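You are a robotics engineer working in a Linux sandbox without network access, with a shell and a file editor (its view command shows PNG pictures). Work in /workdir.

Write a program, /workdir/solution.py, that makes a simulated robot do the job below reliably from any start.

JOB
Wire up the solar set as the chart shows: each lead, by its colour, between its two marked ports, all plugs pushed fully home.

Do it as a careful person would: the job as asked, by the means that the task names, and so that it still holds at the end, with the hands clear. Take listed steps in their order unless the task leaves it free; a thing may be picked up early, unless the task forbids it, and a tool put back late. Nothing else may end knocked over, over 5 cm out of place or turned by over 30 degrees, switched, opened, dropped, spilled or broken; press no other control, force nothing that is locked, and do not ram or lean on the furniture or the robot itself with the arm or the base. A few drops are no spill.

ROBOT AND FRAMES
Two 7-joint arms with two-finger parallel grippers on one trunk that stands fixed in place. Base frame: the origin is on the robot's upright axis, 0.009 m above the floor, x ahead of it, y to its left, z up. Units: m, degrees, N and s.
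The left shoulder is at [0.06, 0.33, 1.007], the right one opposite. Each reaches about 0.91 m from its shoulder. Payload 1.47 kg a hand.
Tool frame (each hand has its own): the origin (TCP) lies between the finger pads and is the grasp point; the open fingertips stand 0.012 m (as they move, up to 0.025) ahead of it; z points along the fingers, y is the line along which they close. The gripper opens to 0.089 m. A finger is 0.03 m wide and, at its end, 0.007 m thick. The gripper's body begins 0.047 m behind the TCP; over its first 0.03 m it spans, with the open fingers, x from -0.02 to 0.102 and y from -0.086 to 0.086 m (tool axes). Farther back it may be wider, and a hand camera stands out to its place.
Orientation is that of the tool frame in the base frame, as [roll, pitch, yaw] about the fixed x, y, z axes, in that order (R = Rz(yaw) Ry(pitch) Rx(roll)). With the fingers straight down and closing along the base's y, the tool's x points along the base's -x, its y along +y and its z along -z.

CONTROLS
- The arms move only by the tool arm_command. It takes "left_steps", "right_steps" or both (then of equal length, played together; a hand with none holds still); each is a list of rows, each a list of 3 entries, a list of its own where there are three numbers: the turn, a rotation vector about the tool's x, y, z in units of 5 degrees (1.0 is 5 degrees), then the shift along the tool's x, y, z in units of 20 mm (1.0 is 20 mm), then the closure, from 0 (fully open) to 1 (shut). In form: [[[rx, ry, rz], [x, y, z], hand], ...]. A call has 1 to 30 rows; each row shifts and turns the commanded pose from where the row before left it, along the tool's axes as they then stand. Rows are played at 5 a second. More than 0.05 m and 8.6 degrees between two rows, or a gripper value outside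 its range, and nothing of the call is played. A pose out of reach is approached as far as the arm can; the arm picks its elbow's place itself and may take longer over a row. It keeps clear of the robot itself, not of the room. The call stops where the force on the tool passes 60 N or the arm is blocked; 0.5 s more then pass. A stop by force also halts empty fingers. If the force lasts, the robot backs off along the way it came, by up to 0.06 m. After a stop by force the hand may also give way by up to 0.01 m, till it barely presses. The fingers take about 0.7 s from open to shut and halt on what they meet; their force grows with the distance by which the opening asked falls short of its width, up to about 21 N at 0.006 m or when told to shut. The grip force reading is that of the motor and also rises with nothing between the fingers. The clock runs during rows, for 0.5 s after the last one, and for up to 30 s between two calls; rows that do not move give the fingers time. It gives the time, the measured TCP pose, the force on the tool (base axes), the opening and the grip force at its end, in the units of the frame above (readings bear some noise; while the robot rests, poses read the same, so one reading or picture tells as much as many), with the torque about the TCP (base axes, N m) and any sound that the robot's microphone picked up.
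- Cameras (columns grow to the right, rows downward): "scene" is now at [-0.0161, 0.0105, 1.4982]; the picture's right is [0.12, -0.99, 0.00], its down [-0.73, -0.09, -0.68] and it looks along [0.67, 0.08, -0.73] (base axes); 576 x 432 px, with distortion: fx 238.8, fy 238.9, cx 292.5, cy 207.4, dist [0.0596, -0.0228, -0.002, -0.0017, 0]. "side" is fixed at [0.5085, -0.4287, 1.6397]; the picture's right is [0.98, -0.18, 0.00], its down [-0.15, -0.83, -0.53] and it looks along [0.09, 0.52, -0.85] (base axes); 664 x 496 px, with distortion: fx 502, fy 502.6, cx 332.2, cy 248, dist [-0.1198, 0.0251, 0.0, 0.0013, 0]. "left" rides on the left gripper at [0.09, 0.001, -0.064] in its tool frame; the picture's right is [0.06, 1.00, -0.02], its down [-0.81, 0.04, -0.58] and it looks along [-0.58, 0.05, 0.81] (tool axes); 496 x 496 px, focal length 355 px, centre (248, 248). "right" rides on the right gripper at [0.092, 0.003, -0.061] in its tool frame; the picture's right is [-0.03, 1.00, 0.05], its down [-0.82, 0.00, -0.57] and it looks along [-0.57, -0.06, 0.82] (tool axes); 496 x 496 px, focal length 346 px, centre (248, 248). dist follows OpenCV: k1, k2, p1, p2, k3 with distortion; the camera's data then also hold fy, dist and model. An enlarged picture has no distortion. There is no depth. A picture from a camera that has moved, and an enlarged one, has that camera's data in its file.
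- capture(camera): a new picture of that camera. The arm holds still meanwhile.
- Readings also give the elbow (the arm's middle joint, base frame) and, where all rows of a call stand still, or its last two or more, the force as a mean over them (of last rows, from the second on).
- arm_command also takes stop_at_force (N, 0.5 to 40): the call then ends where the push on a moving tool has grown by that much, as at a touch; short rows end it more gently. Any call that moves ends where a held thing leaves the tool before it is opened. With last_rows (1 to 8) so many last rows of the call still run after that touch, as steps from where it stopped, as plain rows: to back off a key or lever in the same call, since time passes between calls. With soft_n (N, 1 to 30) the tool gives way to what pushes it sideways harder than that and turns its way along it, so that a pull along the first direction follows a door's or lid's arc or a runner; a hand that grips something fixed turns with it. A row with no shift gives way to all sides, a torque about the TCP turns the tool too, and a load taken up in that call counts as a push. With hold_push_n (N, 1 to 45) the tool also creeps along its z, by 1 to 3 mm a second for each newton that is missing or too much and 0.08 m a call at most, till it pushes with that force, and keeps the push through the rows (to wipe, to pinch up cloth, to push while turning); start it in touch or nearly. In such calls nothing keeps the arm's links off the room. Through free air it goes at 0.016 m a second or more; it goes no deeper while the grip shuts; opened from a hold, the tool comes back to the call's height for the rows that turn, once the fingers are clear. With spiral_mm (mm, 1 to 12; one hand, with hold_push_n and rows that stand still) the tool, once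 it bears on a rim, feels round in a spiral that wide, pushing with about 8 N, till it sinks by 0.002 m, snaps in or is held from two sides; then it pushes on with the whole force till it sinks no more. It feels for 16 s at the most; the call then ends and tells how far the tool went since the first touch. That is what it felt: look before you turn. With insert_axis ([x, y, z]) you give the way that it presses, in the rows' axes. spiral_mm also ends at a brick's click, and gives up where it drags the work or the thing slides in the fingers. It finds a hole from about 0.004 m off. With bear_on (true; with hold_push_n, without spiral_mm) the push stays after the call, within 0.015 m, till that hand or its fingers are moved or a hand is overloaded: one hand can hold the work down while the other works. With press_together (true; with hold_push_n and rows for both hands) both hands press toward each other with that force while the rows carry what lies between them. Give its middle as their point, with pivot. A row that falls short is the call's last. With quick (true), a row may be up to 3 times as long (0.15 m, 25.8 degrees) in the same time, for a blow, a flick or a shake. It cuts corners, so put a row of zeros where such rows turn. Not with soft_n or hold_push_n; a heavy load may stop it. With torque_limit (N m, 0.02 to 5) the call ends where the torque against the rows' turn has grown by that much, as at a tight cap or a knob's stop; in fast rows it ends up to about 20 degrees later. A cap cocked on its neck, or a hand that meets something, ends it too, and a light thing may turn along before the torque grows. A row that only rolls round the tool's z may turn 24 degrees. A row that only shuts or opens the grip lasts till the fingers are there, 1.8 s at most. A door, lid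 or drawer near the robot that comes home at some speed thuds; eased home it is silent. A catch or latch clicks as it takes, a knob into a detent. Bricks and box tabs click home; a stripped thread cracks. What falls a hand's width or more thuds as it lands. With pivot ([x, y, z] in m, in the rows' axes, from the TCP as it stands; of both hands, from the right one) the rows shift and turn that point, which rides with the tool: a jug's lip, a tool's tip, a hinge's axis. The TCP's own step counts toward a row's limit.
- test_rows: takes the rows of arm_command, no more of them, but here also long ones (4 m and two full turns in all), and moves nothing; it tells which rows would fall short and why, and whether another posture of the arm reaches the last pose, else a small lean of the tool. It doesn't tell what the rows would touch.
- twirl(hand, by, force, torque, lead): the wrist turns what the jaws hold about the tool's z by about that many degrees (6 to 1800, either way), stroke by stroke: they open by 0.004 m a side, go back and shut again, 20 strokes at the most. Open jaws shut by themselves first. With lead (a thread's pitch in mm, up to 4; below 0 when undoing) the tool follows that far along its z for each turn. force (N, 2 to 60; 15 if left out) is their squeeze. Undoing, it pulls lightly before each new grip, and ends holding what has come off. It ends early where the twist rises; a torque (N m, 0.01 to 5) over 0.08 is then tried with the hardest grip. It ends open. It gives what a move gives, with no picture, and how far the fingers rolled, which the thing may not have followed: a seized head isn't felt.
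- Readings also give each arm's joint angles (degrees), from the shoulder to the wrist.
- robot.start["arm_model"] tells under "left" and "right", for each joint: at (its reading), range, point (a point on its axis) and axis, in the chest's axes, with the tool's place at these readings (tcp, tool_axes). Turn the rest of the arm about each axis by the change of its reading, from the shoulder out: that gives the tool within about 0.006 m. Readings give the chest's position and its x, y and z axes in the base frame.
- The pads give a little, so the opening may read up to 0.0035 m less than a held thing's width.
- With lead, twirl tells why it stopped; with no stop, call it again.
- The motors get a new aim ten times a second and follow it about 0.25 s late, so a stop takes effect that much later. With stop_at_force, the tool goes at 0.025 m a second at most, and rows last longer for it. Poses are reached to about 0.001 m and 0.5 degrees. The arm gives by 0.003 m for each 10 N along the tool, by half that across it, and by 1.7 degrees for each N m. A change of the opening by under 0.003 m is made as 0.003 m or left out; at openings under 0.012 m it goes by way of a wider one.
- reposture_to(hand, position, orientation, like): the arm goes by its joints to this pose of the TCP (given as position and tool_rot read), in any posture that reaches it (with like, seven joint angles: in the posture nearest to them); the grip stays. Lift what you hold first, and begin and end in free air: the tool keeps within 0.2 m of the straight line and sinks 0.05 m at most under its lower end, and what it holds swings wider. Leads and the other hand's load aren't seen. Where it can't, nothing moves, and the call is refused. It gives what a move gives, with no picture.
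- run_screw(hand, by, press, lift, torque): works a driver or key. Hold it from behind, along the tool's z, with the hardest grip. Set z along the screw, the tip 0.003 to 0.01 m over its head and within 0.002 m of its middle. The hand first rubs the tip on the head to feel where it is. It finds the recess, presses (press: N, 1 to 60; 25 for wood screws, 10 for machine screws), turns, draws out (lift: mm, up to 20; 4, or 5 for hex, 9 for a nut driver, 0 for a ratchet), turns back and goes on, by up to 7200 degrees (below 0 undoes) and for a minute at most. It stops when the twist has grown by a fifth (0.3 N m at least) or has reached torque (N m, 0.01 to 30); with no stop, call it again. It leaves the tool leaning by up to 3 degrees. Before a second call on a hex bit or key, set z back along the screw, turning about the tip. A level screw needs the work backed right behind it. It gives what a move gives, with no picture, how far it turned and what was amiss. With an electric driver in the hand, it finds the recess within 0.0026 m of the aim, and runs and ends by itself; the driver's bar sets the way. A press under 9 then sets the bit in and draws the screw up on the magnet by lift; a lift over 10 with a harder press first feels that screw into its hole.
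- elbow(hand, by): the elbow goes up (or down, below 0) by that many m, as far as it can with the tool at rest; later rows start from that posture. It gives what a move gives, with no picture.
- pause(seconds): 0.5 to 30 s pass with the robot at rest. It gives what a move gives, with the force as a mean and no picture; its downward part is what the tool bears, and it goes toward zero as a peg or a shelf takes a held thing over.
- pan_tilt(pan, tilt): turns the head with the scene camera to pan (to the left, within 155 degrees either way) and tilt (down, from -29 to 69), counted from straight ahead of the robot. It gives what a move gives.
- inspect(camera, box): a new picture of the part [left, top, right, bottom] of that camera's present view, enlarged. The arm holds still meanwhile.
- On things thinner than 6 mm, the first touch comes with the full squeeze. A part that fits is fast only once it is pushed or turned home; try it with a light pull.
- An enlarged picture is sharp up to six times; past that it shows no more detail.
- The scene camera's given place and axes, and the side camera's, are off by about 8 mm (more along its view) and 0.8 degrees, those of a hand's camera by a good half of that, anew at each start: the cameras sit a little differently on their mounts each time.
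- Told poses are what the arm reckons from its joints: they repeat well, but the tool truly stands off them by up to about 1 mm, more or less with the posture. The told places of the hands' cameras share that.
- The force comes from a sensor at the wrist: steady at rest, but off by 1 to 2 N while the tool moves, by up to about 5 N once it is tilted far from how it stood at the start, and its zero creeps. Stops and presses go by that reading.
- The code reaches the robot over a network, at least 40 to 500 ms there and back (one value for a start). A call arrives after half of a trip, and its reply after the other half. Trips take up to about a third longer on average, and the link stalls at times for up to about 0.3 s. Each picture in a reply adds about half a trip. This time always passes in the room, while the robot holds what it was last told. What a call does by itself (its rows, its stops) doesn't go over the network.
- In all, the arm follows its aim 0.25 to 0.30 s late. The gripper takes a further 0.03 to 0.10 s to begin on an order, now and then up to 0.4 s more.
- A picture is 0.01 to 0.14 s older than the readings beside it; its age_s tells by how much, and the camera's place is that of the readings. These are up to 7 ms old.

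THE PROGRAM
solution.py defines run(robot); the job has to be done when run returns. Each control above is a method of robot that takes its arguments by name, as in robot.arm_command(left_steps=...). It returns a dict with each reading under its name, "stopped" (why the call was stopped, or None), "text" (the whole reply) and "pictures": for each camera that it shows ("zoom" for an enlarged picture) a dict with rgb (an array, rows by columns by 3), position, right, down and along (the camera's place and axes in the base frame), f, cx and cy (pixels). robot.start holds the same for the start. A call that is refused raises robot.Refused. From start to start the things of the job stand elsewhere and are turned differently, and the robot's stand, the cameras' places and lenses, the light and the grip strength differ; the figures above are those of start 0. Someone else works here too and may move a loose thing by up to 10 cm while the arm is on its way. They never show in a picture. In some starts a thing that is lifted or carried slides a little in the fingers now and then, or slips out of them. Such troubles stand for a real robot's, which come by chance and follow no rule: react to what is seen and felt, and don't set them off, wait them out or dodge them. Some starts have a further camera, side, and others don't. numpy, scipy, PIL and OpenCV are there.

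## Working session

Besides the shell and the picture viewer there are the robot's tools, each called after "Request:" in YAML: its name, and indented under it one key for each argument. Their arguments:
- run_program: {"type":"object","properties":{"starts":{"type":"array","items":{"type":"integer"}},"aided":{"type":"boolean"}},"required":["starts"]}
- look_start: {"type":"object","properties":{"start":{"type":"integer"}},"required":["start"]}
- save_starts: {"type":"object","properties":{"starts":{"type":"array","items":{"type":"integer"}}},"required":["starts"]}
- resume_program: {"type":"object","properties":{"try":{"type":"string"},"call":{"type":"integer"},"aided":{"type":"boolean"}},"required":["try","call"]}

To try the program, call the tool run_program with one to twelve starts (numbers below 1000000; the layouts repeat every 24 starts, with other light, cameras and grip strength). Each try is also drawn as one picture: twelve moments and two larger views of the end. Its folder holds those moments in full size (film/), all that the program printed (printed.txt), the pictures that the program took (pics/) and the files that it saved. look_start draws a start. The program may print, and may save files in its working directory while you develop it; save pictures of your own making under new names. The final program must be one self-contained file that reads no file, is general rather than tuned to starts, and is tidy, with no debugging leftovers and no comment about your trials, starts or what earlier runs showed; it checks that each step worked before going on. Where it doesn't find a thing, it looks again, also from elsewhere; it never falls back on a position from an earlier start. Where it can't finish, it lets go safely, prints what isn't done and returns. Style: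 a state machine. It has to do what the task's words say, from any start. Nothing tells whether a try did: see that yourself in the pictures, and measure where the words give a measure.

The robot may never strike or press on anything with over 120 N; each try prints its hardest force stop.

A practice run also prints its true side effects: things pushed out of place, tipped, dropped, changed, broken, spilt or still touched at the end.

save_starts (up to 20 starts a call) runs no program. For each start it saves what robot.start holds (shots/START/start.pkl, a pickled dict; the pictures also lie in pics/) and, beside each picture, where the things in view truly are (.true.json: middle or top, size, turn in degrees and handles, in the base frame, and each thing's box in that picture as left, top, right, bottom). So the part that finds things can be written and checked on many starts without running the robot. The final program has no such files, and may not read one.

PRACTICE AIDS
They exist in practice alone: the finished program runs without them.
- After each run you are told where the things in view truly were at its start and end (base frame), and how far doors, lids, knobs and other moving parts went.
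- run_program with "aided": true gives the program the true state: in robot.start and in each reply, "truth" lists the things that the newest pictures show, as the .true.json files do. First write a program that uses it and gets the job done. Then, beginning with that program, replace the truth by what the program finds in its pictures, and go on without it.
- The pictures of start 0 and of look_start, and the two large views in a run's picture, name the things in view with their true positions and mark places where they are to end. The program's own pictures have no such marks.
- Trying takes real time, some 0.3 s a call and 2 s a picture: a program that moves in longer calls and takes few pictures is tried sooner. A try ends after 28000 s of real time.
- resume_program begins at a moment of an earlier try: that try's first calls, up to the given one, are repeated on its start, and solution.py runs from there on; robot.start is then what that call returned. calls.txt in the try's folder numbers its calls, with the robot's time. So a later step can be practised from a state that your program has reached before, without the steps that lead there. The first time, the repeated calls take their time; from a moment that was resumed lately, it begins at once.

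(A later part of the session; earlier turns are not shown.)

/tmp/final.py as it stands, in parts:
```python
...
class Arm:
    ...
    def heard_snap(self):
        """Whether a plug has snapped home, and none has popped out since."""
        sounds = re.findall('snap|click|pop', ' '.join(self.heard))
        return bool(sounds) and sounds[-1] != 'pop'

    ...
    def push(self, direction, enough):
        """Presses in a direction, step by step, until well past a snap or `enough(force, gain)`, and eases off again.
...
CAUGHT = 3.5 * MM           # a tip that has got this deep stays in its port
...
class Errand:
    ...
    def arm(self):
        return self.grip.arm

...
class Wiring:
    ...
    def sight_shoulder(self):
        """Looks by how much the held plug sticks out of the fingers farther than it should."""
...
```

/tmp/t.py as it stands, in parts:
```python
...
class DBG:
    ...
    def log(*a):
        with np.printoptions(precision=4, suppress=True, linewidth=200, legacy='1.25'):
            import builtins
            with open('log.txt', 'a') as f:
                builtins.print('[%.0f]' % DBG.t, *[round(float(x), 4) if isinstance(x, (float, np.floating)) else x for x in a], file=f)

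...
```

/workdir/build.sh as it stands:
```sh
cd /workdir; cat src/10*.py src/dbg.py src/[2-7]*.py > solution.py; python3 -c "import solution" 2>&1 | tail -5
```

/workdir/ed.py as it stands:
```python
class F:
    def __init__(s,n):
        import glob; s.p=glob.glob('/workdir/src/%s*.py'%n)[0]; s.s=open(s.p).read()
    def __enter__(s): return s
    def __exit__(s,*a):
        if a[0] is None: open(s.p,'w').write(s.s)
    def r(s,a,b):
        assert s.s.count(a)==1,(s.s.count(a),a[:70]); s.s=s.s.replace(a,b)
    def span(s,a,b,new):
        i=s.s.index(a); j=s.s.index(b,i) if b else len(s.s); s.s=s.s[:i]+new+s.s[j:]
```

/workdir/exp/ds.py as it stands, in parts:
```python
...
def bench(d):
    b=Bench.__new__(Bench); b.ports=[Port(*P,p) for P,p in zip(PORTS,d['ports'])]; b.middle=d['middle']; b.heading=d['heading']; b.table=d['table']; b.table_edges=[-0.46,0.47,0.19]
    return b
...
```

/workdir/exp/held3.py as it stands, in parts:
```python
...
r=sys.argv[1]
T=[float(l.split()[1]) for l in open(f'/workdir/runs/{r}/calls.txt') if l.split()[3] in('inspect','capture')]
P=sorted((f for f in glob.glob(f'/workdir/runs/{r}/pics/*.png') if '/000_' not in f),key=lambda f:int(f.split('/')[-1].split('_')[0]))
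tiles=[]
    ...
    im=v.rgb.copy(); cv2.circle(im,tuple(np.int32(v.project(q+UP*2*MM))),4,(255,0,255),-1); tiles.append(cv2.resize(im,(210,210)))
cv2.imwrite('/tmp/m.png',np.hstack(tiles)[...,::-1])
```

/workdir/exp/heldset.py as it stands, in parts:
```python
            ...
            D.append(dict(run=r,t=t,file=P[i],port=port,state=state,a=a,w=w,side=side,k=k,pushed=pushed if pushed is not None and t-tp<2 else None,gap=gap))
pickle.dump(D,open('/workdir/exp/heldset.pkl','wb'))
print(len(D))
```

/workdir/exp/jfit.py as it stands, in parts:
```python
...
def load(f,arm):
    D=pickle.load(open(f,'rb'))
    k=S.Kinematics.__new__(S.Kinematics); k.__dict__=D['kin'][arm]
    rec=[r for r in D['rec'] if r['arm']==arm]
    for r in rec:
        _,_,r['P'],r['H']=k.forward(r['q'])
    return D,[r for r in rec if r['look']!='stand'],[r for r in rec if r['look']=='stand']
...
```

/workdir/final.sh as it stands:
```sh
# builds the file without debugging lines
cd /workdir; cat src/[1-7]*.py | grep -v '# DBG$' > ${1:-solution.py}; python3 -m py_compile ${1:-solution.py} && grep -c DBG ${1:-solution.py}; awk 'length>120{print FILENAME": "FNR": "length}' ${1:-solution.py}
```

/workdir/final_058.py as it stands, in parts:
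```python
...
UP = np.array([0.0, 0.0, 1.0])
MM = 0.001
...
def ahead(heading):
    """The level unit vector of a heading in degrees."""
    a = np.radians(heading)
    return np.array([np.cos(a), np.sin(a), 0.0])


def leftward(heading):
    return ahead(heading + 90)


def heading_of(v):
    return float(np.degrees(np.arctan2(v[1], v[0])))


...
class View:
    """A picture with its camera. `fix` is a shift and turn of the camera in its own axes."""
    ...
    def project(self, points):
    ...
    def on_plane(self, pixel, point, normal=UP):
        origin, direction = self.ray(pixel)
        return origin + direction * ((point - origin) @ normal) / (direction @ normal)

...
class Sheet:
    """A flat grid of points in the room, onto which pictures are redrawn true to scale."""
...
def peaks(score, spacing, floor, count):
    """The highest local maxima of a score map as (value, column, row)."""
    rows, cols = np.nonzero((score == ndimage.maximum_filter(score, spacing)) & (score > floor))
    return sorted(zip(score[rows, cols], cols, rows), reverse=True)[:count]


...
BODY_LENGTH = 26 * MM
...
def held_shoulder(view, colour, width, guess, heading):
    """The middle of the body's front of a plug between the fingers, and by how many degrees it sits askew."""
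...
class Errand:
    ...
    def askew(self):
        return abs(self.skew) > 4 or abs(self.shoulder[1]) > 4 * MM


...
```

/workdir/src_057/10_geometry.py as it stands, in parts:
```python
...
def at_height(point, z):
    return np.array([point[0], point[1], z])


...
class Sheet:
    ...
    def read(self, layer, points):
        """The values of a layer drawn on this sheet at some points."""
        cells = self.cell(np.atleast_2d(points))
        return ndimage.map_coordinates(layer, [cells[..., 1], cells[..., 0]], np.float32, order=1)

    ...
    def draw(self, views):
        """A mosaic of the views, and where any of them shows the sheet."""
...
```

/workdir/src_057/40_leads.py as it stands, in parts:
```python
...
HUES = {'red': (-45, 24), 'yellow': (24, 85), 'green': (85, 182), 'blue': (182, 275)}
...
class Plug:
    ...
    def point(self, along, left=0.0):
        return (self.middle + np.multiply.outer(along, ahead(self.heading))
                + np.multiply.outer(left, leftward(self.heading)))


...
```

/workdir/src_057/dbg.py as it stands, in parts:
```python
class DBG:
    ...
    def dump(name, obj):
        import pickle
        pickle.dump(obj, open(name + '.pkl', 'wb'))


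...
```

```bash
cd /workdir && s(){ grep -E "^\[($2)" runs/$1/steps.txt | sed -E 's/\([^)]*\)//g'; }; s 035_start64 "57|60"; s 031_start49 "79|80|103|141"; s 035_start76 "6[23]"; s 046_start93 "6[67]"; s 047_start97 "11[89]"; s 047_start116 "11[12]"; echo; echo "radio pushes lately:"; grep -h " c:" runs/05[2-8]*/steps.txt | sed -E 's/\([^)]*\)//g' | cut -c1-170 | head -50
```

```text
[574] RADPOW c: 6.7/4N 7.0/7N 6.7/8N 6.8/12N 6.5/14N 5.2/17N 3.4/17N -0.2/18N -2.1/18N -4.1/19N -4.0/26N
[600] RADPOW c: 4.6/-0N 2.5/-0N 0.2/0N -0.9/2N -0.9/7N -0.8/10N -0.9/12N -0.9/17N -1.0/21N -1.0/26N -1.0/30N -1.0/33N -1.1/37N -1.0/36N -0.9/37N -0.9/38N -0.9/39N -1.0/39N -0.9/3N
[790] LANPOW d: 7.2/5N 7.1/10N
[800] LANPOW d: 9.2/6N 9.1/11N 8.9/17N 8.6/20N 8.0/25N 6.7/25N -0.5/19N -1.6/25N -2.6/32N -2.7/38N -2.7/45N
[1035] LANPOW d: 8.2/6N 8.3/10N 8.2/14N 8.0/19N 7.8/23N 7.2/25N -0.1/18N -0.4/26N -3.2/26N
[1413] FANPOW d: 8.6/9N 8.4/12N 8.2/13N 8.1/19N 7.6/22N 6.8/24N -0.7/17N -0.9/24N -3.8/26N
[633] CONBAT d: 8.0/3N 7.6/6N 7.5/10N 7.6/12N 7.1/17N 1.6/13N 1.2/17N 1.0/22N -3.1/21N -3.2/27N
[663] CONBAT d: 6.4/0N 6.1/3N 6.0/8N 5.9/10N 3.4/10N 3.4/14N 3.2/18N 3.0/24N 3.0/30N 2.5/35N 1.8/37N -0.2/39N -1.3/38N -4.5/37N
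[1182] CONSOL d: 8.3/2N 8.2/8N 8.1/9N 8.3/15N
[1191] CONSOL d: 7.9/2N 7.1/6N 6.9/10N 6.7/10N 4.2/10N 3.7/14N 3.3/16N 2.9/21N 2.0/22N 0.6/26N -0.6/29N -3.2/29N
[1124] CONSOL d: 7.9/2N 7.8/6N 7.4/7N 6.9/9N 6.6/14N 4.9/15N 4.9/18N 3.8/21N 3.5/25N 3.2/29N 0.9/30N

radio pushes lately:
[448] RADPOW c: 6.4/5N 6.1/8N 5.9/10N 5.4/12N 4.0/13N 3.4/16N 3.6/18N 3.2/20N 0.1/20N* -0.0/23N*
[1609] RADPOW c: 6.1/3N 5.0/5N 4.5/8N 4.4/10N 3.2/11N 3.1/16N 1.8/16N -0.4/13N* -0.2/16N*
[1048] RADPOW c: 5.5/1N 3.7/3N 2.7/5N 0.8/5N* -0.2/6N*
[609] RADPOW c: 5.6/1N 4.7/3N 3.6/4N 2.4/5N 1.6/6N 0.7/8N* 0.4/11N*
[635] RADPOW c: 0.4/8N 0.3/11N 0.4/14N 0.4/16N 0.4/19N 0.4/22N 0.4/23N 0.4/27N 0.3/30N 0.2/32N
[449] RADPOW c: 5.8/2N 5.0/4N 4.2/6N 3.6/7N 2.8/9N 0.3/9N* 0.2/12N*
[461] RADPOW c: 5.9/3N 5.6/4N 5.1/6N 4.7/8N 3.8/11N 2.8/9N 1.9/12N 0.7/10N* 0.2/14N*
[720] RADPOW c: 5.7/3N 5.4/4N 4.7/8N 4.2/9N 3.1/9N 2.7/12N 1.4/13N* 0.1/13N*
[924] RADPOW c: 5.3/1N 4.3/2N 2.7/4N 1.1/4N* 0.2/4N*
[679] RADPOW c: 6.1/2N 5.8/7N 4.1/8N 3.6/9N 1.8/9N 0.4/8N* -0.1/12N*
[1002] RADPOW c: 6.1/3N 5.3/7N 4.8/9N 4.6/11N 3.2/12N 0.7/9N* 0.2/14N*
[1036] RADPOW c: 1.4/10N 1.3/13N 1.4/15N 1.4/18N 1.3/21N 1.3/24N 1.3/29N 1.2/32N
[464] RADPOW c: 5.7/4N 5.4/6N 5.3/10N 5.4/13N 3.8/12N 2.8/13N 0.7/11N* -0.5/14N*
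[544] RADPOW c: 6.7/2N 6.2/7N 6.2/12N 6.2/15N
[557] RADPOW c: 6.6/3N 5.9/6N 5.7/7N 4.9/9N 4.9/9N 4.0/12N 4.0/14N 1.7/11N* 0.1/15N*
[587] RADPOW c: 1.0/10N 0.9/13N 1.0/14N 0.9/16N 0.8/19N 0.8/21N 0.8/25N 0.9/27N 0.9/31N
[808] RADPOW c: 5.7/2N 4.7/4N 3.9/6N 2.3/6N 1.2/6N* 0.3/9N*
[836] RADPOW c: 0.0/9N -0.1/12N -0.1/14N 0.0/17N -0.2/19N -0.1/22N -0.2/25N -0.3/29N -0.2/31N
[665] RADPOW c: 6.9/4N 6.1/7N 6.0/7N 5.6/11N 5.0/11N 3.8/12N 3.6/16N 1.5/14N* 0.6/17N*
[698] RADPOW c: 0.6/7N 0.5/11N 0.4/14N 0.4/16N 0.5/19N 0.4/21N 0.4/24N 0.3/28N 0.3/30N
[280] RADPOW c: 5.5/1N 4.6/3N 3.0/5N 0.7/5N* -0.0/7N*
[623] RADPOW c: 6.4/3N 5.7/5N 5.6/8N 5.7/11N 5.6/13N 5.6/16N
[638] RADPOW c: 6.1/3N 5.6/6N 5.1/8N 4.6/10N 4.5/13N 2.9/12N 2.9/16N 2.8/17N -0.2/16N* -0.3/21N*
[583] RADPOW c: 6.3/4N 5.3/5N 5.1/6N 4.8/9N 4.5/10N 4.1/13N 3.4/14N 0.0/11N* -0.0/15N*
[895] RADPOW c: 5.4/3N 4.3/5N 3.2/6N 1.4/6N* -0.0/7N*
[442] RADPOW c: 6.8/3N 6.0/6N 6.0/10N 4.9/10N 4.7/13N 3.6/13N 0.9/10N* -0.3/13N*
[1128] RADPOW c: 2.4/8N 2.3/12N 2.3/14N 2.1/17N 0.5/17N 0.6/20N 0.5/23N 0.5/25N 0.4/30N 0.4/33N
[441] RADPOW c: 5.2/3N 4.1/4N 2.8/4N 1.8/4N 1.5/5N -0.2/8N* -0.3/11N*
[700] RADPOW c: 6.7/2N 6.2/5N 5.4/7N 5.1/8N 4.6/10N 2.7/10N 0.9/10N* 0.5/13N*
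[737] RADPOW c: 0.5/6N 0.2/9N -0.0/12N 0.0/15N 0.0/18N -1.6/19N -2.4/19N -4.4/19N
[376] RADPOW c: 6.0/3N 5.3/5N 5.2/6N 4.3/8N 3.7/11N 2.6/11N -0.3/10N* -0.3/15N*
[667] RADPOW c: 6.0/4N 6.0/6N 4.1/6N 3.1/6N 1.0/6N* 0.0/9N*
[392] RADPOW c: 6.6/3N 5.7/6N 5.2/8N 5.0/9N 4.2/12N 2.5/11N 0.1/9N* -0.0/14N*
[1888] RADPOW c: 6.9/10N 6.2/10N 4.7/12N 4.6/14N 4.7/18N 4.7/19N 4.5/22N 4.3/25N 3.5/25N 3.1/29N 1.6/29N -0.7/30N -5.4/24N
[576] RADPOW c: 5.9/1N 4.7/3N 3.5/5N 2.3/5N 0.6/6N* 0.5/9N*
[606] RADPOW c: 0.4/7N 0.2/9N 0.2/12N 0.2/14N 0.2/16N 0.2/20N 0.2/22N 0.1/25N 0.0/28N -0.8/30N
[496] RADPOW c: 6.5/3N 5.9/6N 5.6/7N 5.5/10N 4.2/11N 3.7/13N 0.9/11N* -0.1/15N*
```

```bash
cd /workdir && grep -n "^def peaks" -A14 src/*.py | cut -d- -f3- | head -20; grep -n "^class Sheet" -A28 src/10_geometry.py | cut -d- -f2-; grep -n "sight_shoulder\|held_shoulder" src/*.py; grep -n "def shows_empty" -A22 src/50_bench.py; grep -n "BODY_LENGTH =" src/*.py
```

```text
src/10_geometry.py:198:def peaks(score, spacing, floor, count):
    """The highest local maxima of a score map as (value, column, row)."""
    rows, cols = np.nonzero((score == ndimage.maximum_filter(score, spacing)) & (score > floor))
    return sorted(zip(score[rows, cols], cols, rows), reverse=True)[:count]


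def hue_and_saturation(rgb, white):
    hsv = cv2.cvtColor(((rgb + 2.0) / (white + 2.0)).astype(np.float32), cv2.COLOR_RGB2HSV)
    return hsv[..., 0], hsv[..., 1]
135:class Sheet:
    """A flat grid of points in the room, onto which pictures are redrawn true to scale."""

    def __init__(self, middle, right, down, width, height, step):
        self.right, self.down, self.step = right, down, step
        self.shape = (int(height / step) | 1, int(width / step) | 1)
        self.corner = middle - (right * (self.shape[1] // 2) + down * (self.shape[0] // 2)) * step
        rows, cols = np.indices(self.shape)
        self.points = self.point(cols[..., None], rows[..., None])

    def point(self, col, row):
        return self.corner + (self.right * col + self.down * row) * self.step

    def cell(self, points):
        """Column and row of points."""
        offset = (np.asarray(points) - self.corner) / self.step
        return np.stack([offset @ self.right, offset @ self.down], -1)

    def read(self, layer, points):
        """The values of a layer drawn on this sheet at some points."""
        cells = self.cell(np.atleast_2d(points))
        return ndimage.map_coordinates(layer, [cells[..., 1], cells[..., 0]], np.float32, order=1)

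    def stroke(self, points, width):
        """A layer with a line of that width through the points."""
        return cv2.polylines(np.zeros(self.shape, np.float32), [np.int32(np.round(self.cell(points)))], False, 1.0,
                             int(round(width / self.step)))

    def draw(self, views):
src/40_leads.py:78:def held_shoulder(view, colour, width, guess, heading):
src/70_machine.py:589:        return self.sight_shoulder()
src/70_machine.py:591:    def sight_shoulder(self):
src/70_machine.py:597:        shoulder, errand.skew = held_shoulder(view, errand.port.colour, arm.width, guess, heading)
src/70_machine.py:614:        if not -3 * MM < (self.sight_shoulder() if error is None else error) < 4 * MM or self.errand.askew:
src/70_machine.py:660:            if not arm.heard_snap() and depth > CAUGHT and self.sight_shoulder() < -tip:
278:    def shows_empty(self, arm, port):
279-        """Whether the opening of a port that this hand has measured can be seen, with no plug in it."""
280-        for look in PORT_LOOKS[:2]:
281-            if self.look_at_port(arm, port, look, 0.006):
282-                _, view, pixel, _ = self.sightings[arm].pop()
283-                if np.linalg.norm(sight_miss(view, pixel, port.place_for(arm), arm.camera.fix)) < 2 * MM:
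284-                    return True
285-        return False
286-
287-    def calibrate(self, arm, port, doubt):
288-        """Finds how this arm's joints and camera truly sit, from looks at two ports out of many poses."""
289-        sightings = self.sightings[arm] = []
290-        arm.camera.fix = np.zeros(6)
291-        for look in ((0, 55, 0, 0.3, 14, -20), (0, 55, 0, 0.3, -14, -20), (20, 55, 0, 0.34, 0, -20),
292-                     (-20, 55, 0, 0.34, 0, -20)):
293-            if len(sightings) < 2:
294-                self.look_at_port(arm, port, look, doubt)
295-        if len(sightings) < 2:
296-            raise Setback(f'the {arm.name} hand did not see the port {port}')
297-        port.as_seen_by[arm] = meeting_point([view.ray(pixel) for _, view, pixel, _ in sightings])
298-        if np.linalg.norm(port.as_seen_by[arm] - port.point) > 2 * doubt:
299-            del port.as_seen_by[arm]
300-            raise Setback(f'the {arm.name} hand mistook the port {port}')
src/40_leads.py:6:BODY_LENGTH = 26 * MM
```

```bash
cd /workdir && python3 - <<'E'
from ed import F
with F('40') as f:
    f.r('''def held_shoulder(view, colour, width, guess, heading):
    """The middle of the body's front of a plug between the fingers, and by how many degrees it sits askew."""
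    sheet = Sheet(guess + UP * 2 * MM, ahead(heading), leftward(heading), 30 * MM, 32 * MM, 0.15 * MM)
''','''def held_shoulder(view, colour, width, guess, heading, most_ahead):
    """The middle of the body's front of a plug between the fingers, and by how many degrees it sits askew."""
    sheet = Sheet(guess + UP * 2 * MM, ahead(heading), leftward(heading), 30 * MM, 38 * MM, 0.15 * MM)
    along, aside = (sheet.points - guess) @ ahead(heading), (sheet.points - guess) @ leftward(heading)
''')
    f.r('''        fits.append((*peaks(score, 9, -np.inf, 1)[0], skew))
''','''        swing = BODY_LENGTH / 2 * ahead(skew)[1]      # only a plug that sits askew can have its front far to one side
        possible = (along < most_ahead) & (np.abs(aside - swing) < abs(swing) + 5 * MM) & (np.abs(aside) < 11 * MM)
        fits.append((*peaks(np.where(possible, score, -np.inf), 9, -np.inf, 1)[0], skew))
''')
E
sh final.sh /tmp/new_sol.py; cp final_058.py /tmp/old_sol.py
cat > exp/held4.py <<'E'
import sys,pickle,glob; sys.path[:0]=['/workdir','/tmp']
import numpy as np, cv2, old_sol as O, new_sol as N
from new_sol import *; from dev import load
from multiprocessing import Pool
D=pickle.load(open('/workdir/exp/heldset.pkl','rb'))
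D=[e for i,e in enumerate(D) if e['port'] and ('RADIO' in e['port'] or 'USB' in e['port'] or abs(e['side'])>2 or e['k'] or e['pushed'] is not None or i%8==0)]
r='059_start154'
T=np.array([float(l.split()[1]) for l in open(f'/workdir/runs/{r}/calls.txt') if l.split()[3] in('inspect','capture')])
P=sorted((f for f in glob.glob(f'/workdir/runs/{r}/pics/*.png') if '/000_' not in f),key=lambda f:int(f.split('/')[-1].split('_')[0]))
for t,w in ((455,13),(1399.3,14.4),(1403.7,14.4),(1441,14.4),(1445,14.4),(1701,14.4),(1705.3,14.4),(1743,14.4),(1747,14.4),(1830.2,13)):
    D.append(dict(run=r,t=t,file=P[int(np.argmin(abs(T-t)))],port='RADIO',state='',w=w*MM,pushed=0 if t==455 else None))
def col(p): return 'black' if 'RADIO' in p or 'USB' in p else 'yellow' if p.endswith(('OUT','SOLAR')) else 'red' if p.endswith(('BATTERY','CHARGE')) else 'blue' if 'FAN' in p else 'green'
def one(e):
    v=View(load(e['file'])); z=v.origin[2]-0.1282
    g=v.on_plane(v.size/2-0.5,np.array([0,0,z]),UP); h=heading_of(-v.axes[:,1])
    if e['run']==r: h+=3
    a=O.held_shoulder(v,col(e['port']),e['w'],g,h); b=N.held_shoulder(v,col(e['port']),e['w'],g,h,1.5*MM if e['pushed'] is not None else 0.015)
    f=lambda x:(round((x[0]-g)@ahead(h)*1000,1),round((x[0]-g)@leftward(h)*1000,1),x[1])
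    if np.linalg.norm(a[0]-b[0])>0.3*MM or abs(a[1]-b[1])>2:
        im=v.rgb.copy()
        for x,c in ((a,(255,0,0)),(b,(0,255,0))):
            p=tuple(np.int32(v.project(x[0]+UP*2*MM))); cv2.circle(im,p,7,c,-1); cv2.line(im,p,tuple(np.int32(v.project(x[0]+UP*2*MM-ahead(h+x[1])*0.02))),c,2)
        im=cv2.resize(im,(230,230),interpolation=cv2.INTER_AREA); cv2.putText(im,'%s %.0f'%(e['run'],e['t']),(2,12),0,0.45,(255,255,0))
        return im
with Pool(2) as p: R=[x for x in p.map(one,D) if x is not None]
print(len(D),len(R))
R+=[R[0]*0]*(-len(R)%8)
cv2.imwrite('/tmp/m.png',np.vstack([np.hstack(R[i:i+8]) for i in range(0,len(R),8)])[...,::-1])
E
time python3 exp/held4.py 2>&1 | tail -5
```

```text
0
1603 25
real	1m53.537s
user	3m30.529s
sys	0m7.429s
```

View /tmp/m.png

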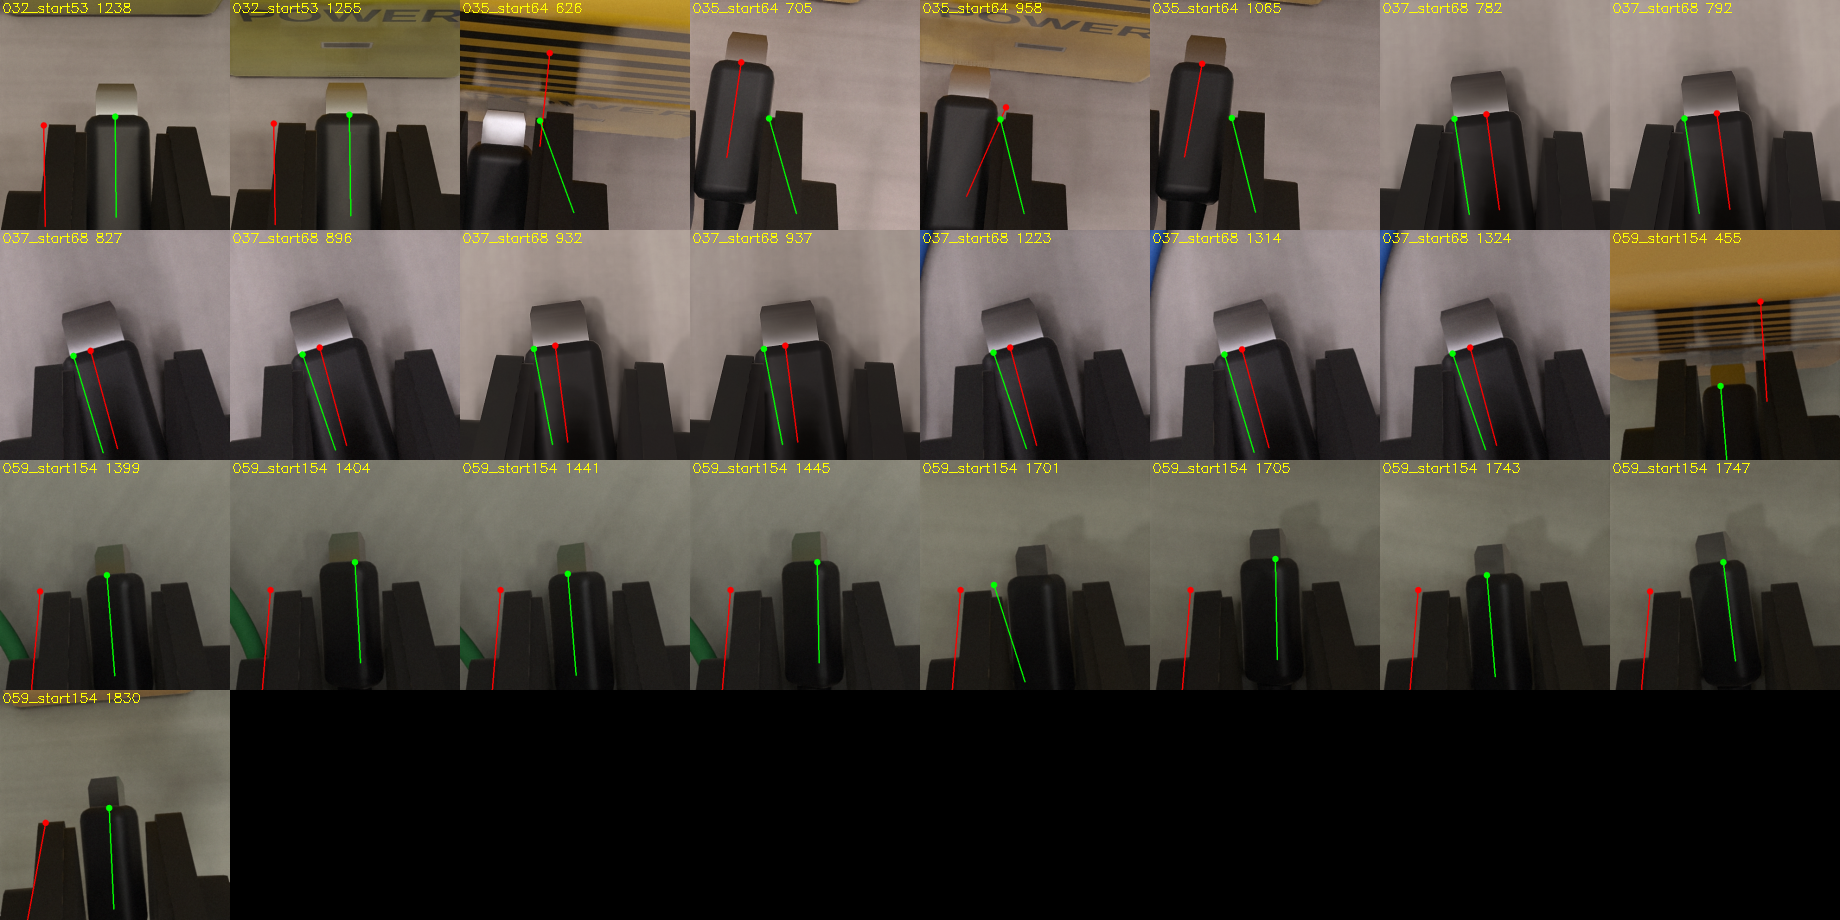

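```bash
cd /workdir && python3 - <<'E'
from ed import F
with F('40') as f:
    f.span('def held_shoulder(', 'class TopView:', '''def held_shoulder(view, colour, width, guess, heading, most_ahead):
    """The middle of the body's front of a plug between the fingers, and by how many degrees it sits askew."""
    sheet = Sheet(guess + UP * 2 * MM, ahead(heading), leftward(heading), 30 * MM, 38 * MM, 0.15 * MM)
    along, aside = (sheet.points - guess) @ ahead(heading), (sheet.points - guess) @ leftward(heading)
    light = np.log(cv2.GaussianBlur(sheet.draw([view])[0], (0, 0), 2) + 5)
    if colour == 'black':
        ink = -light.mean(-1)
    else:
        ink = light @ np.cos(np.radians(np.mean(HUES[colour]) - np.array([0, 120, 240])))
    fall = -np.array(np.gradient(ink)[::-1])
    fall /= np.sqrt(np.hypot(*fall) + 1e-3)
    fall[:, np.abs(aside) > width / 2 + 4 * MM] *= 0.5      # edges out there are mostly those of the fingers
    corner, fits = 2.2 * MM, []
    for skew, flat in itertools.product(range(-24, 25, 2), (width / 2 - corner, width / 2 - corner - 0.8 * MM)):
        outline = [(0, left) for left in np.linspace(-flat, flat, 9)]
        outline += [(side * angle, side * flat) for side in (1, -1) for angle in (20, 40, 60, 80)]
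        score = 0
        for angle, left in outline:
            outward = ahead(skew + angle)[:2]
            offset = (leftward(skew) * left - ahead(skew) * corner)[:2] + outward * corner
            score = score + np.roll(np.tensordot(outward, fall, 1), -np.int32(np.round(offset / sheet.step)), (1, 0))
        swing = BODY_LENGTH / 2 * ahead(skew)[1]      # only a plug that sits askew can have its front far to one side
        possible = (along < most_ahead) & (np.abs(aside - swing) < abs(swing) + 5 * MM) & (np.abs(aside) < 11 * MM)
        fits.append((*peaks(np.where(possible, score, -np.inf), 9, -np.inf, 1)[0], skew))
    _, col, row, skew = max(fits)
    return at_height(sheet.point(col, row), guess[2]), skew


''')
E
grep -n "^class TopView" -B4 src/40_leads.py; sh final.sh /tmp/new_sol.py; sed -i 's/>0.3\*MM or/>0.6*MM or/' exp/held4.py; time python3 exp/held4.py 2>&1 | tail -5
```

```text
102-    _, col, row, skew = max(fits)
103-    return at_height(sheet.point(col, row), guess[2]), skew
104-
105-
106:class TopView:
0
1603 460
real	2m18.072s
user	4m29.769s
sys	0m1.819s
```

```bash
cd /workdir && python3 - <<'E'
import cv2,numpy as np
m=cv2.imread('/tmp/m.png'); n=m.shape[0]//230
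rows=[0,8,16,26,36,46,n-3,n-2,n-1]
cv2.imwrite('/tmp/m1.png',np.vstack([m[r*230+50:r*230+210] for r in rows]))
E
```

```text
(no output)
```

View /tmp/m1.png

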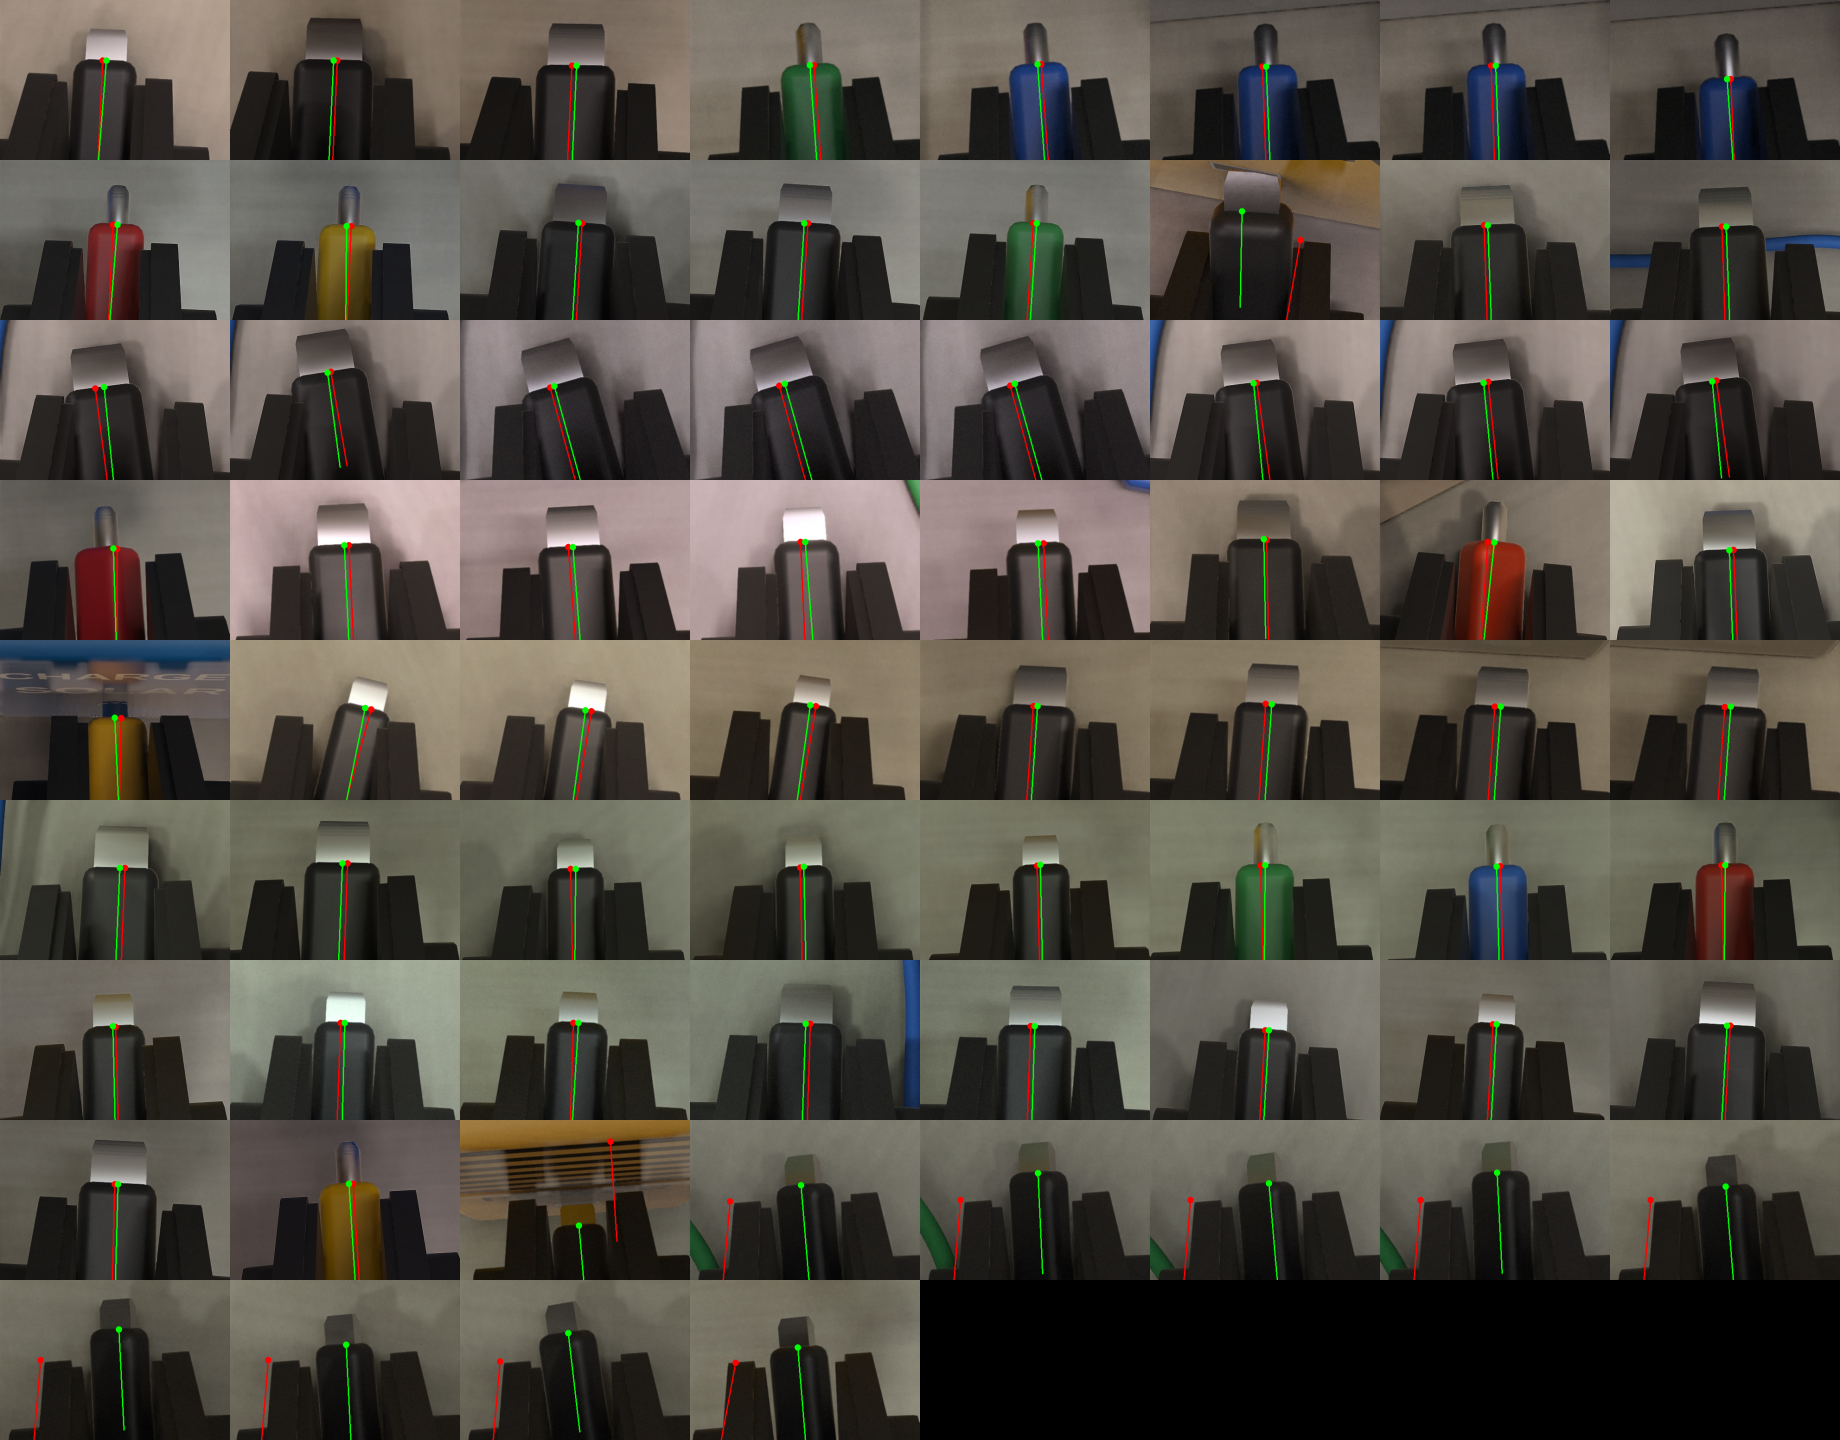

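```bash
cd /workdir && python3 - <<'E'
from ed import F
with F('40') as f:
    f.r("(width / 2 - corner, width / 2 - corner - 0.8 * MM)):", "width / 2 - corner - np.array([0, 0.5, 1]) * MM):")
E
sh final.sh /tmp/new_sol.py
cat > exp/held5.py <<'E'
import sys,pickle,glob,re; sys.path[:0]=['/workdir','/tmp']
import numpy as np, cv2, old_sol as O, new_sol as N
from new_sol import *; from dev import load
from multiprocessing import Pool
D=[e for e in pickle.load(open('/workdir/exp/heldset.pkl','rb')) if e['state']=='carry_plug' and e['run']>='046']
def col(p): return 'black' if 'RADIO' in p or 'USB' in p else 'yellow' if p.endswith(('OUT','SOLAR')) else 'red' if p.endswith(('BATTERY','CHARGE')) else 'blue' if 'FAN' in p else 'green'
def one(e):
    for l in open(f"/workdir/runs/{e['run']}/steps.txt"):
        m=re.match(r'\[(\d+)\]',l)
        if m and 0<=int(m[1])-e['t']<9: break
    else: return
    m=re.search(r'\((-?[\d.]+),(-?[\d.]+)\|(-?\d+),(-?\d+)\)\*',l)
    if not m: return
    v=View(load(e['file'])); z=v.origin[2]-0.1282
    g=v.on_plane(v.size/2-0.5,np.array([0,0,z]),UP); h=heading_of(-v.axes[:,1])
    b=N.held_shoulder(v,col(e['port']),e['w'],g,h,0.015)
    prev=[x for x in ALL if x['run']==e['run'] and x['t']<e['t']]
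    if not prev: return
    new=(b[0]-g)@leftward(h)*1000+prev[-1]['side']
    return col(e['port'])=='black',new-e['side'],float(m[1]),float(m[3]),(b[0]-g)@ahead(h)*1000-e['a']
ALL=pickle.load(open('/workdir/exp/heldset.pkl','rb'))
with Pool(2) as p: R=np.array([x for x in p.map(one,D) if x is not None])
for k in (0,1):
    r=R[R[:,0]==k]
    print('black' if k else 'round',len(r),'slope',np.polyfit(r[:,1],r[:,2],1).round(2),'sd old %.2f new %.2f'%(r[:,2].std(),(r[:,2]+r[:,1]).std()),'max old %.2f new %.2f'%(abs(r[:,2]).max(),abs(r[:,2]+r[:,1]).max()),'along change %.2f +- %.2f'%(r[:,4].mean(),r[:,4].std()))
E
time python3 exp/held5.py 2>&1 | tail -5
```

```text
0
round 379 slope [-0.03 -0.06] sd old 0.44 new 0.70 max old 1.50 new 2.30 along change -0.09 +- 0.40
black 93 slope [-0.01 -0.09] sd old 0.48 new 0.64 max old 1.40 new 1.85 along change -0.17 +- 0.41
real	0m38.056s
user	1m12.285s
sys	0m1.317s
```

```bash
cd /workdir && grep -n "def enlarge_about" -A22 src/20_robot.py; python3 - <<'E'
s=open('exp/held5.py').read()
s=s.replace("    return col(e['port'])=='black',new-e['side'],float(m[1]),float(m[3]),(b[0]-g)@ahead(h)*1000-e['a']",
"    a=O.held_shoulder(v,col(e['port']),e['w'],g,h); old=(a[0]-g)@leftward(h)*1000+prev[-1]['side']\n    return col(e['port'])=='black',new-e['side'],float(m[1]),float(m[3]),(b[0]-a[0])@ahead(h)*1000,old-e['side'],new-old,e['side']-prev[-1]['side']")
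s+="pickle.dump(R,open('/tmp/R.pkl','wb')); np.set_printoptions(precision=2,suppress=True); print(R.mean(0),R.std(0)); print(np.corrcoef(R[:,1:].T))\n"
open('exp/held5.py','w').write(s)
E
python3 exp/held5.py 2>&1 | tail -12
```

```text
50:    def enlarge_about(self, point, radius):
51-        right = self.present().axes[:, 0] * radius
52-        return self.enlarge([point - right, point + right])
53-
54-
55-class HandCamera(Camera):
56-    def __init__(self, robot, arm):
57-        super().__init__(robot, arm.name)
58-        self.arm = arm
59-        self.mount_origin = arm.axes.T @ (self.whole.told_origin - arm.position)
60-        self.mount_axes = arm.axes.T @ self.whole.told_axes
61-
62-    def present(self):
63-        self.whole.told_origin = self.arm.position + self.arm.axes @ self.mount_origin
64-        self.whole.told_axes = self.arm.axes @ self.mount_axes
65-        return self.whole.correct(self.fix)
66-
67-    def enlarge(self, points):
68-        if not self.arm.steady:
69-            self.arm.rest()
70-        return super().enlarge(points)
71-
72-    def stand_for(self, point, axes, distance, right=0.0, down=0.0):
round 379 slope [-0.03 -0.06] sd old 0.44 new 0.70 max old 1.50 new 2.30 along change 0.10 +- 0.08
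black 93 slope [-0.01 -0.09] sd old 0.48 new 0.64 max old 1.40 new 1.85 along change 0.07 +- 0.08
[ 0.2  -0.25 -0.06 -0.07  0.09 -0.24 -0.01 -0.04] [0.4  0.54 0.45 1.8  0.08 0.65 0.41 0.33]
[[ 1.   -0.03  0.07 -0.04  0.78  0.08 -0.27]
 [-0.03  1.    0.1   0.01 -0.04  0.03  0.11]
 [ 0.07  0.1   1.    0.06  0.01  0.08 -0.05]
 [-0.04  0.01  0.06  1.   -0.02 -0.02  0.  ]
 [ 0.78 -0.04  0.01 -0.02  1.   -0.56 -0.2 ]
 [ 0.08  0.03  0.08 -0.02 -0.56  1.   -0.04]
 [-0.27  0.11 -0.05  0.   -0.2  -0.04  1.  ]]
```

```bash
cd /workdir && python3 - <<'E'
from ed import F
with F('70') as f:
    f.r("    def sight_shoulder(self):\n", "    def sight_shoulder(self, most_ahead=0.015):\n")
    f.r("arm.width, guess, heading)\n", "arm.width, guess, heading, most_ahead)\n")
    f.r('''            if not arm.heard_snap() and depth > CAUGHT and self.sight_shoulder() < -tip:
                break       # the plug has given way in the fingers
''','''            if not arm.heard_snap() and depth > CAUGHT and depth - self.sight_slip() < CAUGHT - MM:
                break
''')
    f.r('''    def check_width(self):
''','''    def sight_slip(self):
        """Looks by how much the held plug has given way in the fingers under a push."""
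        errand, before = self.errand, self.errand.shoulder
        self.sight_shoulder(most_ahead=1.5 * MM)
        return (errand.arm.axes @ (before - errand.shoulder)) @ ahead(self.bench.heading)

    def check_width(self):
''')
E
sh build.sh; sh final.sh /tmp/final.py; python3 exp/unused.py /tmp/final.py
```

```text
0
undefined []
```

Request:
run_program:
  starts: [154,64,124]

```text
start 154: the program ran to its end; ended at 1266 s after 1089 calls; force stops 0; side effects: none; picture: runs/060_start154/film.png
truly, at the start (base frame, m): yellow lead middle [0.575, 0.142, 0.75]; yellow plug middle [0.567, 0.287, 0.752], turned 4.0 degrees; yellow plug middle [0.584, -0.002, 0.752], turned -178.0 degrees; red lead middle [0.674, 0.12, 0.75]; red plug middle [0.702, 0.248, 0.752], turned -29.0 degrees; red plug middle [0.676, -0.016, 0.752], turned 175.0 degrees; blue lead middle [0.586, -0.082, 0.749]; blue plug middle [0.624, 0.201, 0.752], turned -8.0 degrees; blue plug middle [0.542, -0.363, 0.752], turned 172.0 degrees; green lead middle [0.614, -0.307, 0.749]; green plug middle [0.689, -0.13, 0.752], turned -33.0 degrees; green plug middle [0.565, -0.486, 0.752], turned -172.0 degrees; black lead middle [0.6, -0.326, 0.75]; black plug middle [0.59, -0.185, 0.751], turned -15.0 degrees; black plug middle [0.643, -0.455, 0.751], turned 167.0 degrees
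truly, at the end (base frame, m): yellow lead middle [0.642, 0.225, 0.775]; yellow plug middle [0.719, 0.289, 0.784], turned -94.0 degrees; yellow plug middle [0.707, 0.147, 0.784], turned -94.0 degrees; red lead middle [0.625, 0.055, 0.775]; red plug middle [0.703, 0.091, 0.784], turned -94.0 degrees; red plug middle [0.698, -0.008, 0.784], turned -94.0 degrees; blue lead middle [0.578, -0.251, 0.762]; blue plug middle [0.695, -0.056, 0.785], turned -94.0 degrees; blue plug middle [0.665, -0.464, 0.784], turned -94.0 degrees; green lead middle [0.598, -0.228, 0.766]; green plug middle [0.692, -0.105, 0.784], turned -94.0 degrees; green plug middle [0.672, -0.354, 0.784], turned -95.0 degrees; black lead middle [0.608, -0.211, 0.77]; black plug middle [0.688, -0.153, 0.784], turned -94.0 degrees; black plug middle [0.677, -0.254, 0.784], turned -95.0 degrees

start 64: the program ran to its end; ended at 2301 s after 1655 calls; force stops 0; side effects: none; picture: runs/060_start64/film.png
truly, at the start (base frame, m): yellow lead middle [0.684, 0.125, 0.741]; yellow plug middle [0.699, 0.27, 0.744], turned -6.0 degrees; yellow plug middle [0.669, -0.02, 0.744], turned 174.0 degrees; red lead middle [0.584, 0.082, 0.743]; red plug middle [0.656, 0.191, 0.744], turned -50.0 degrees; red plug middle [0.578, -0.055, 0.744], turned -169.0 degrees; blue lead middle [0.615, -0.01, 0.741]; blue plug middle [0.555, 0.262, 0.744], turned 29.0 degrees; blue plug middle [0.592, -0.285, 0.744], turned 161.0 degrees; green lead middle [0.529, -0.308, 0.741]; green plug middle [0.575, -0.113, 0.744], turned -13.0 degrees; green plug middle [0.483, -0.503, 0.744], turned 167.0 degrees; black lead middle [0.637, -0.259, 0.741]; black plug middle [0.657, -0.112, 0.742],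 turned -15.0 degrees; black plug middle [0.618, -0.401, 0.743], turned 143.0 degrees
truly, at the end (base frame, m): yellow lead middle [0.638, 0.221, 0.77]; yellow plug middle [0.713, 0.273, 0.777], turned -96.0 degrees; yellow plug middle [0.698, 0.133, 0.777], turned -96.0 degrees; red lead middle [0.621, 0.052, 0.759]; red plug middle [0.692, 0.076, 0.777], turned -97.0 degrees; red plug middle [0.683, -0.019, 0.777], turned -96.0 degrees; blue lead middle [0.57, -0.251, 0.757]; blue plug middle [0.678, -0.07, 0.776], turned -95.0 degrees; blue plug middle [0.637, -0.478, 0.777], turned -96.0 degrees; green lead middle [0.575, -0.238, 0.761]; green plug middle [0.673, -0.12, 0.777], turned -96.0 degrees; green plug middle [0.648, -0.368, 0.777], turned -96.0 degrees; black lead middle [0.584, -0.226, 0.759]; black plug middle [0.668, -0.171, 0.776], turned -96.0 degrees; black plug middle [0.652, -0.269, 0.779], turned -94.0 degrees

start 124: the program ran to its end; ended at 1990 s after 1615 calls; force stops 0; side effects: none; picture: runs/060_start124/film.png
truly, at the start (base frame, m): yellow lead middle [0.649, 0.198, 0.743]; yellow plug middle [0.679, 0.337, 0.746], turned 4.0 degrees; yellow plug middle [0.627, 0.054, 0.746], turned 179.0 degrees; red lead middle [0.678, 0.038, 0.743]; red plug middle [0.676, 0.182, 0.746], turned 15.0 degrees; red plug middle [0.651, -0.102, 0.746], turned 153.0 degrees; blue lead middle [0.526, 0.01, 0.743]; blue plug middle [0.591, 0.26, 0.746], turned -68.0 degrees; blue plug middle [0.524, -0.255, 0.746], turned -135.0 degrees; green lead middle [0.564, -0.238, 0.743]; green plug middle [0.564, -0.04, 0.746], turned 2.0 degrees; green plug middle [0.529, -0.434, 0.746], turned 176.0 degrees; black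 lead middle [0.624, -0.324, 0.743]; black plug middle [0.675, -0.185, 0.745], turned -16.0 degrees; black plug middle [0.583, -0.463, 0.745], turned -179.0 degrees
truly, at the end (base frame, m): yellow lead middle [0.656, 0.221, 0.769]; yellow plug middle [0.738, 0.277, 0.78], turned -98.0 degrees; yellow plug middle [0.718, 0.138, 0.78], turned -98.0 degrees; red lead middle [0.627, 0.052, 0.769]; red plug middle [0.709, 0.08, 0.78], turned -98.0 degrees; red plug middle [0.696, -0.013, 0.78], turned -98.0 degrees; blue lead middle [0.574, -0.233, 0.759]; blue plug middle [0.689, -0.064, 0.78], turned 136.0 degrees; blue plug middle [0.63, -0.47, 0.779], turned -99.0 degrees; green lead middle [0.581, -0.225, 0.76]; green plug middle [0.682, -0.114, 0.78], turned -98.0 degrees; green plug middle [0.646, -0.361, 0.78], turned -98.0 degrees; black lead middle [0.587, -0.207, 0.767]; black plug middle [0.674, -0.165, 0.779], turned -98.0 degrees; black plug middle [0.658, -0.262, 0.78], turned -98.0 degrees
```

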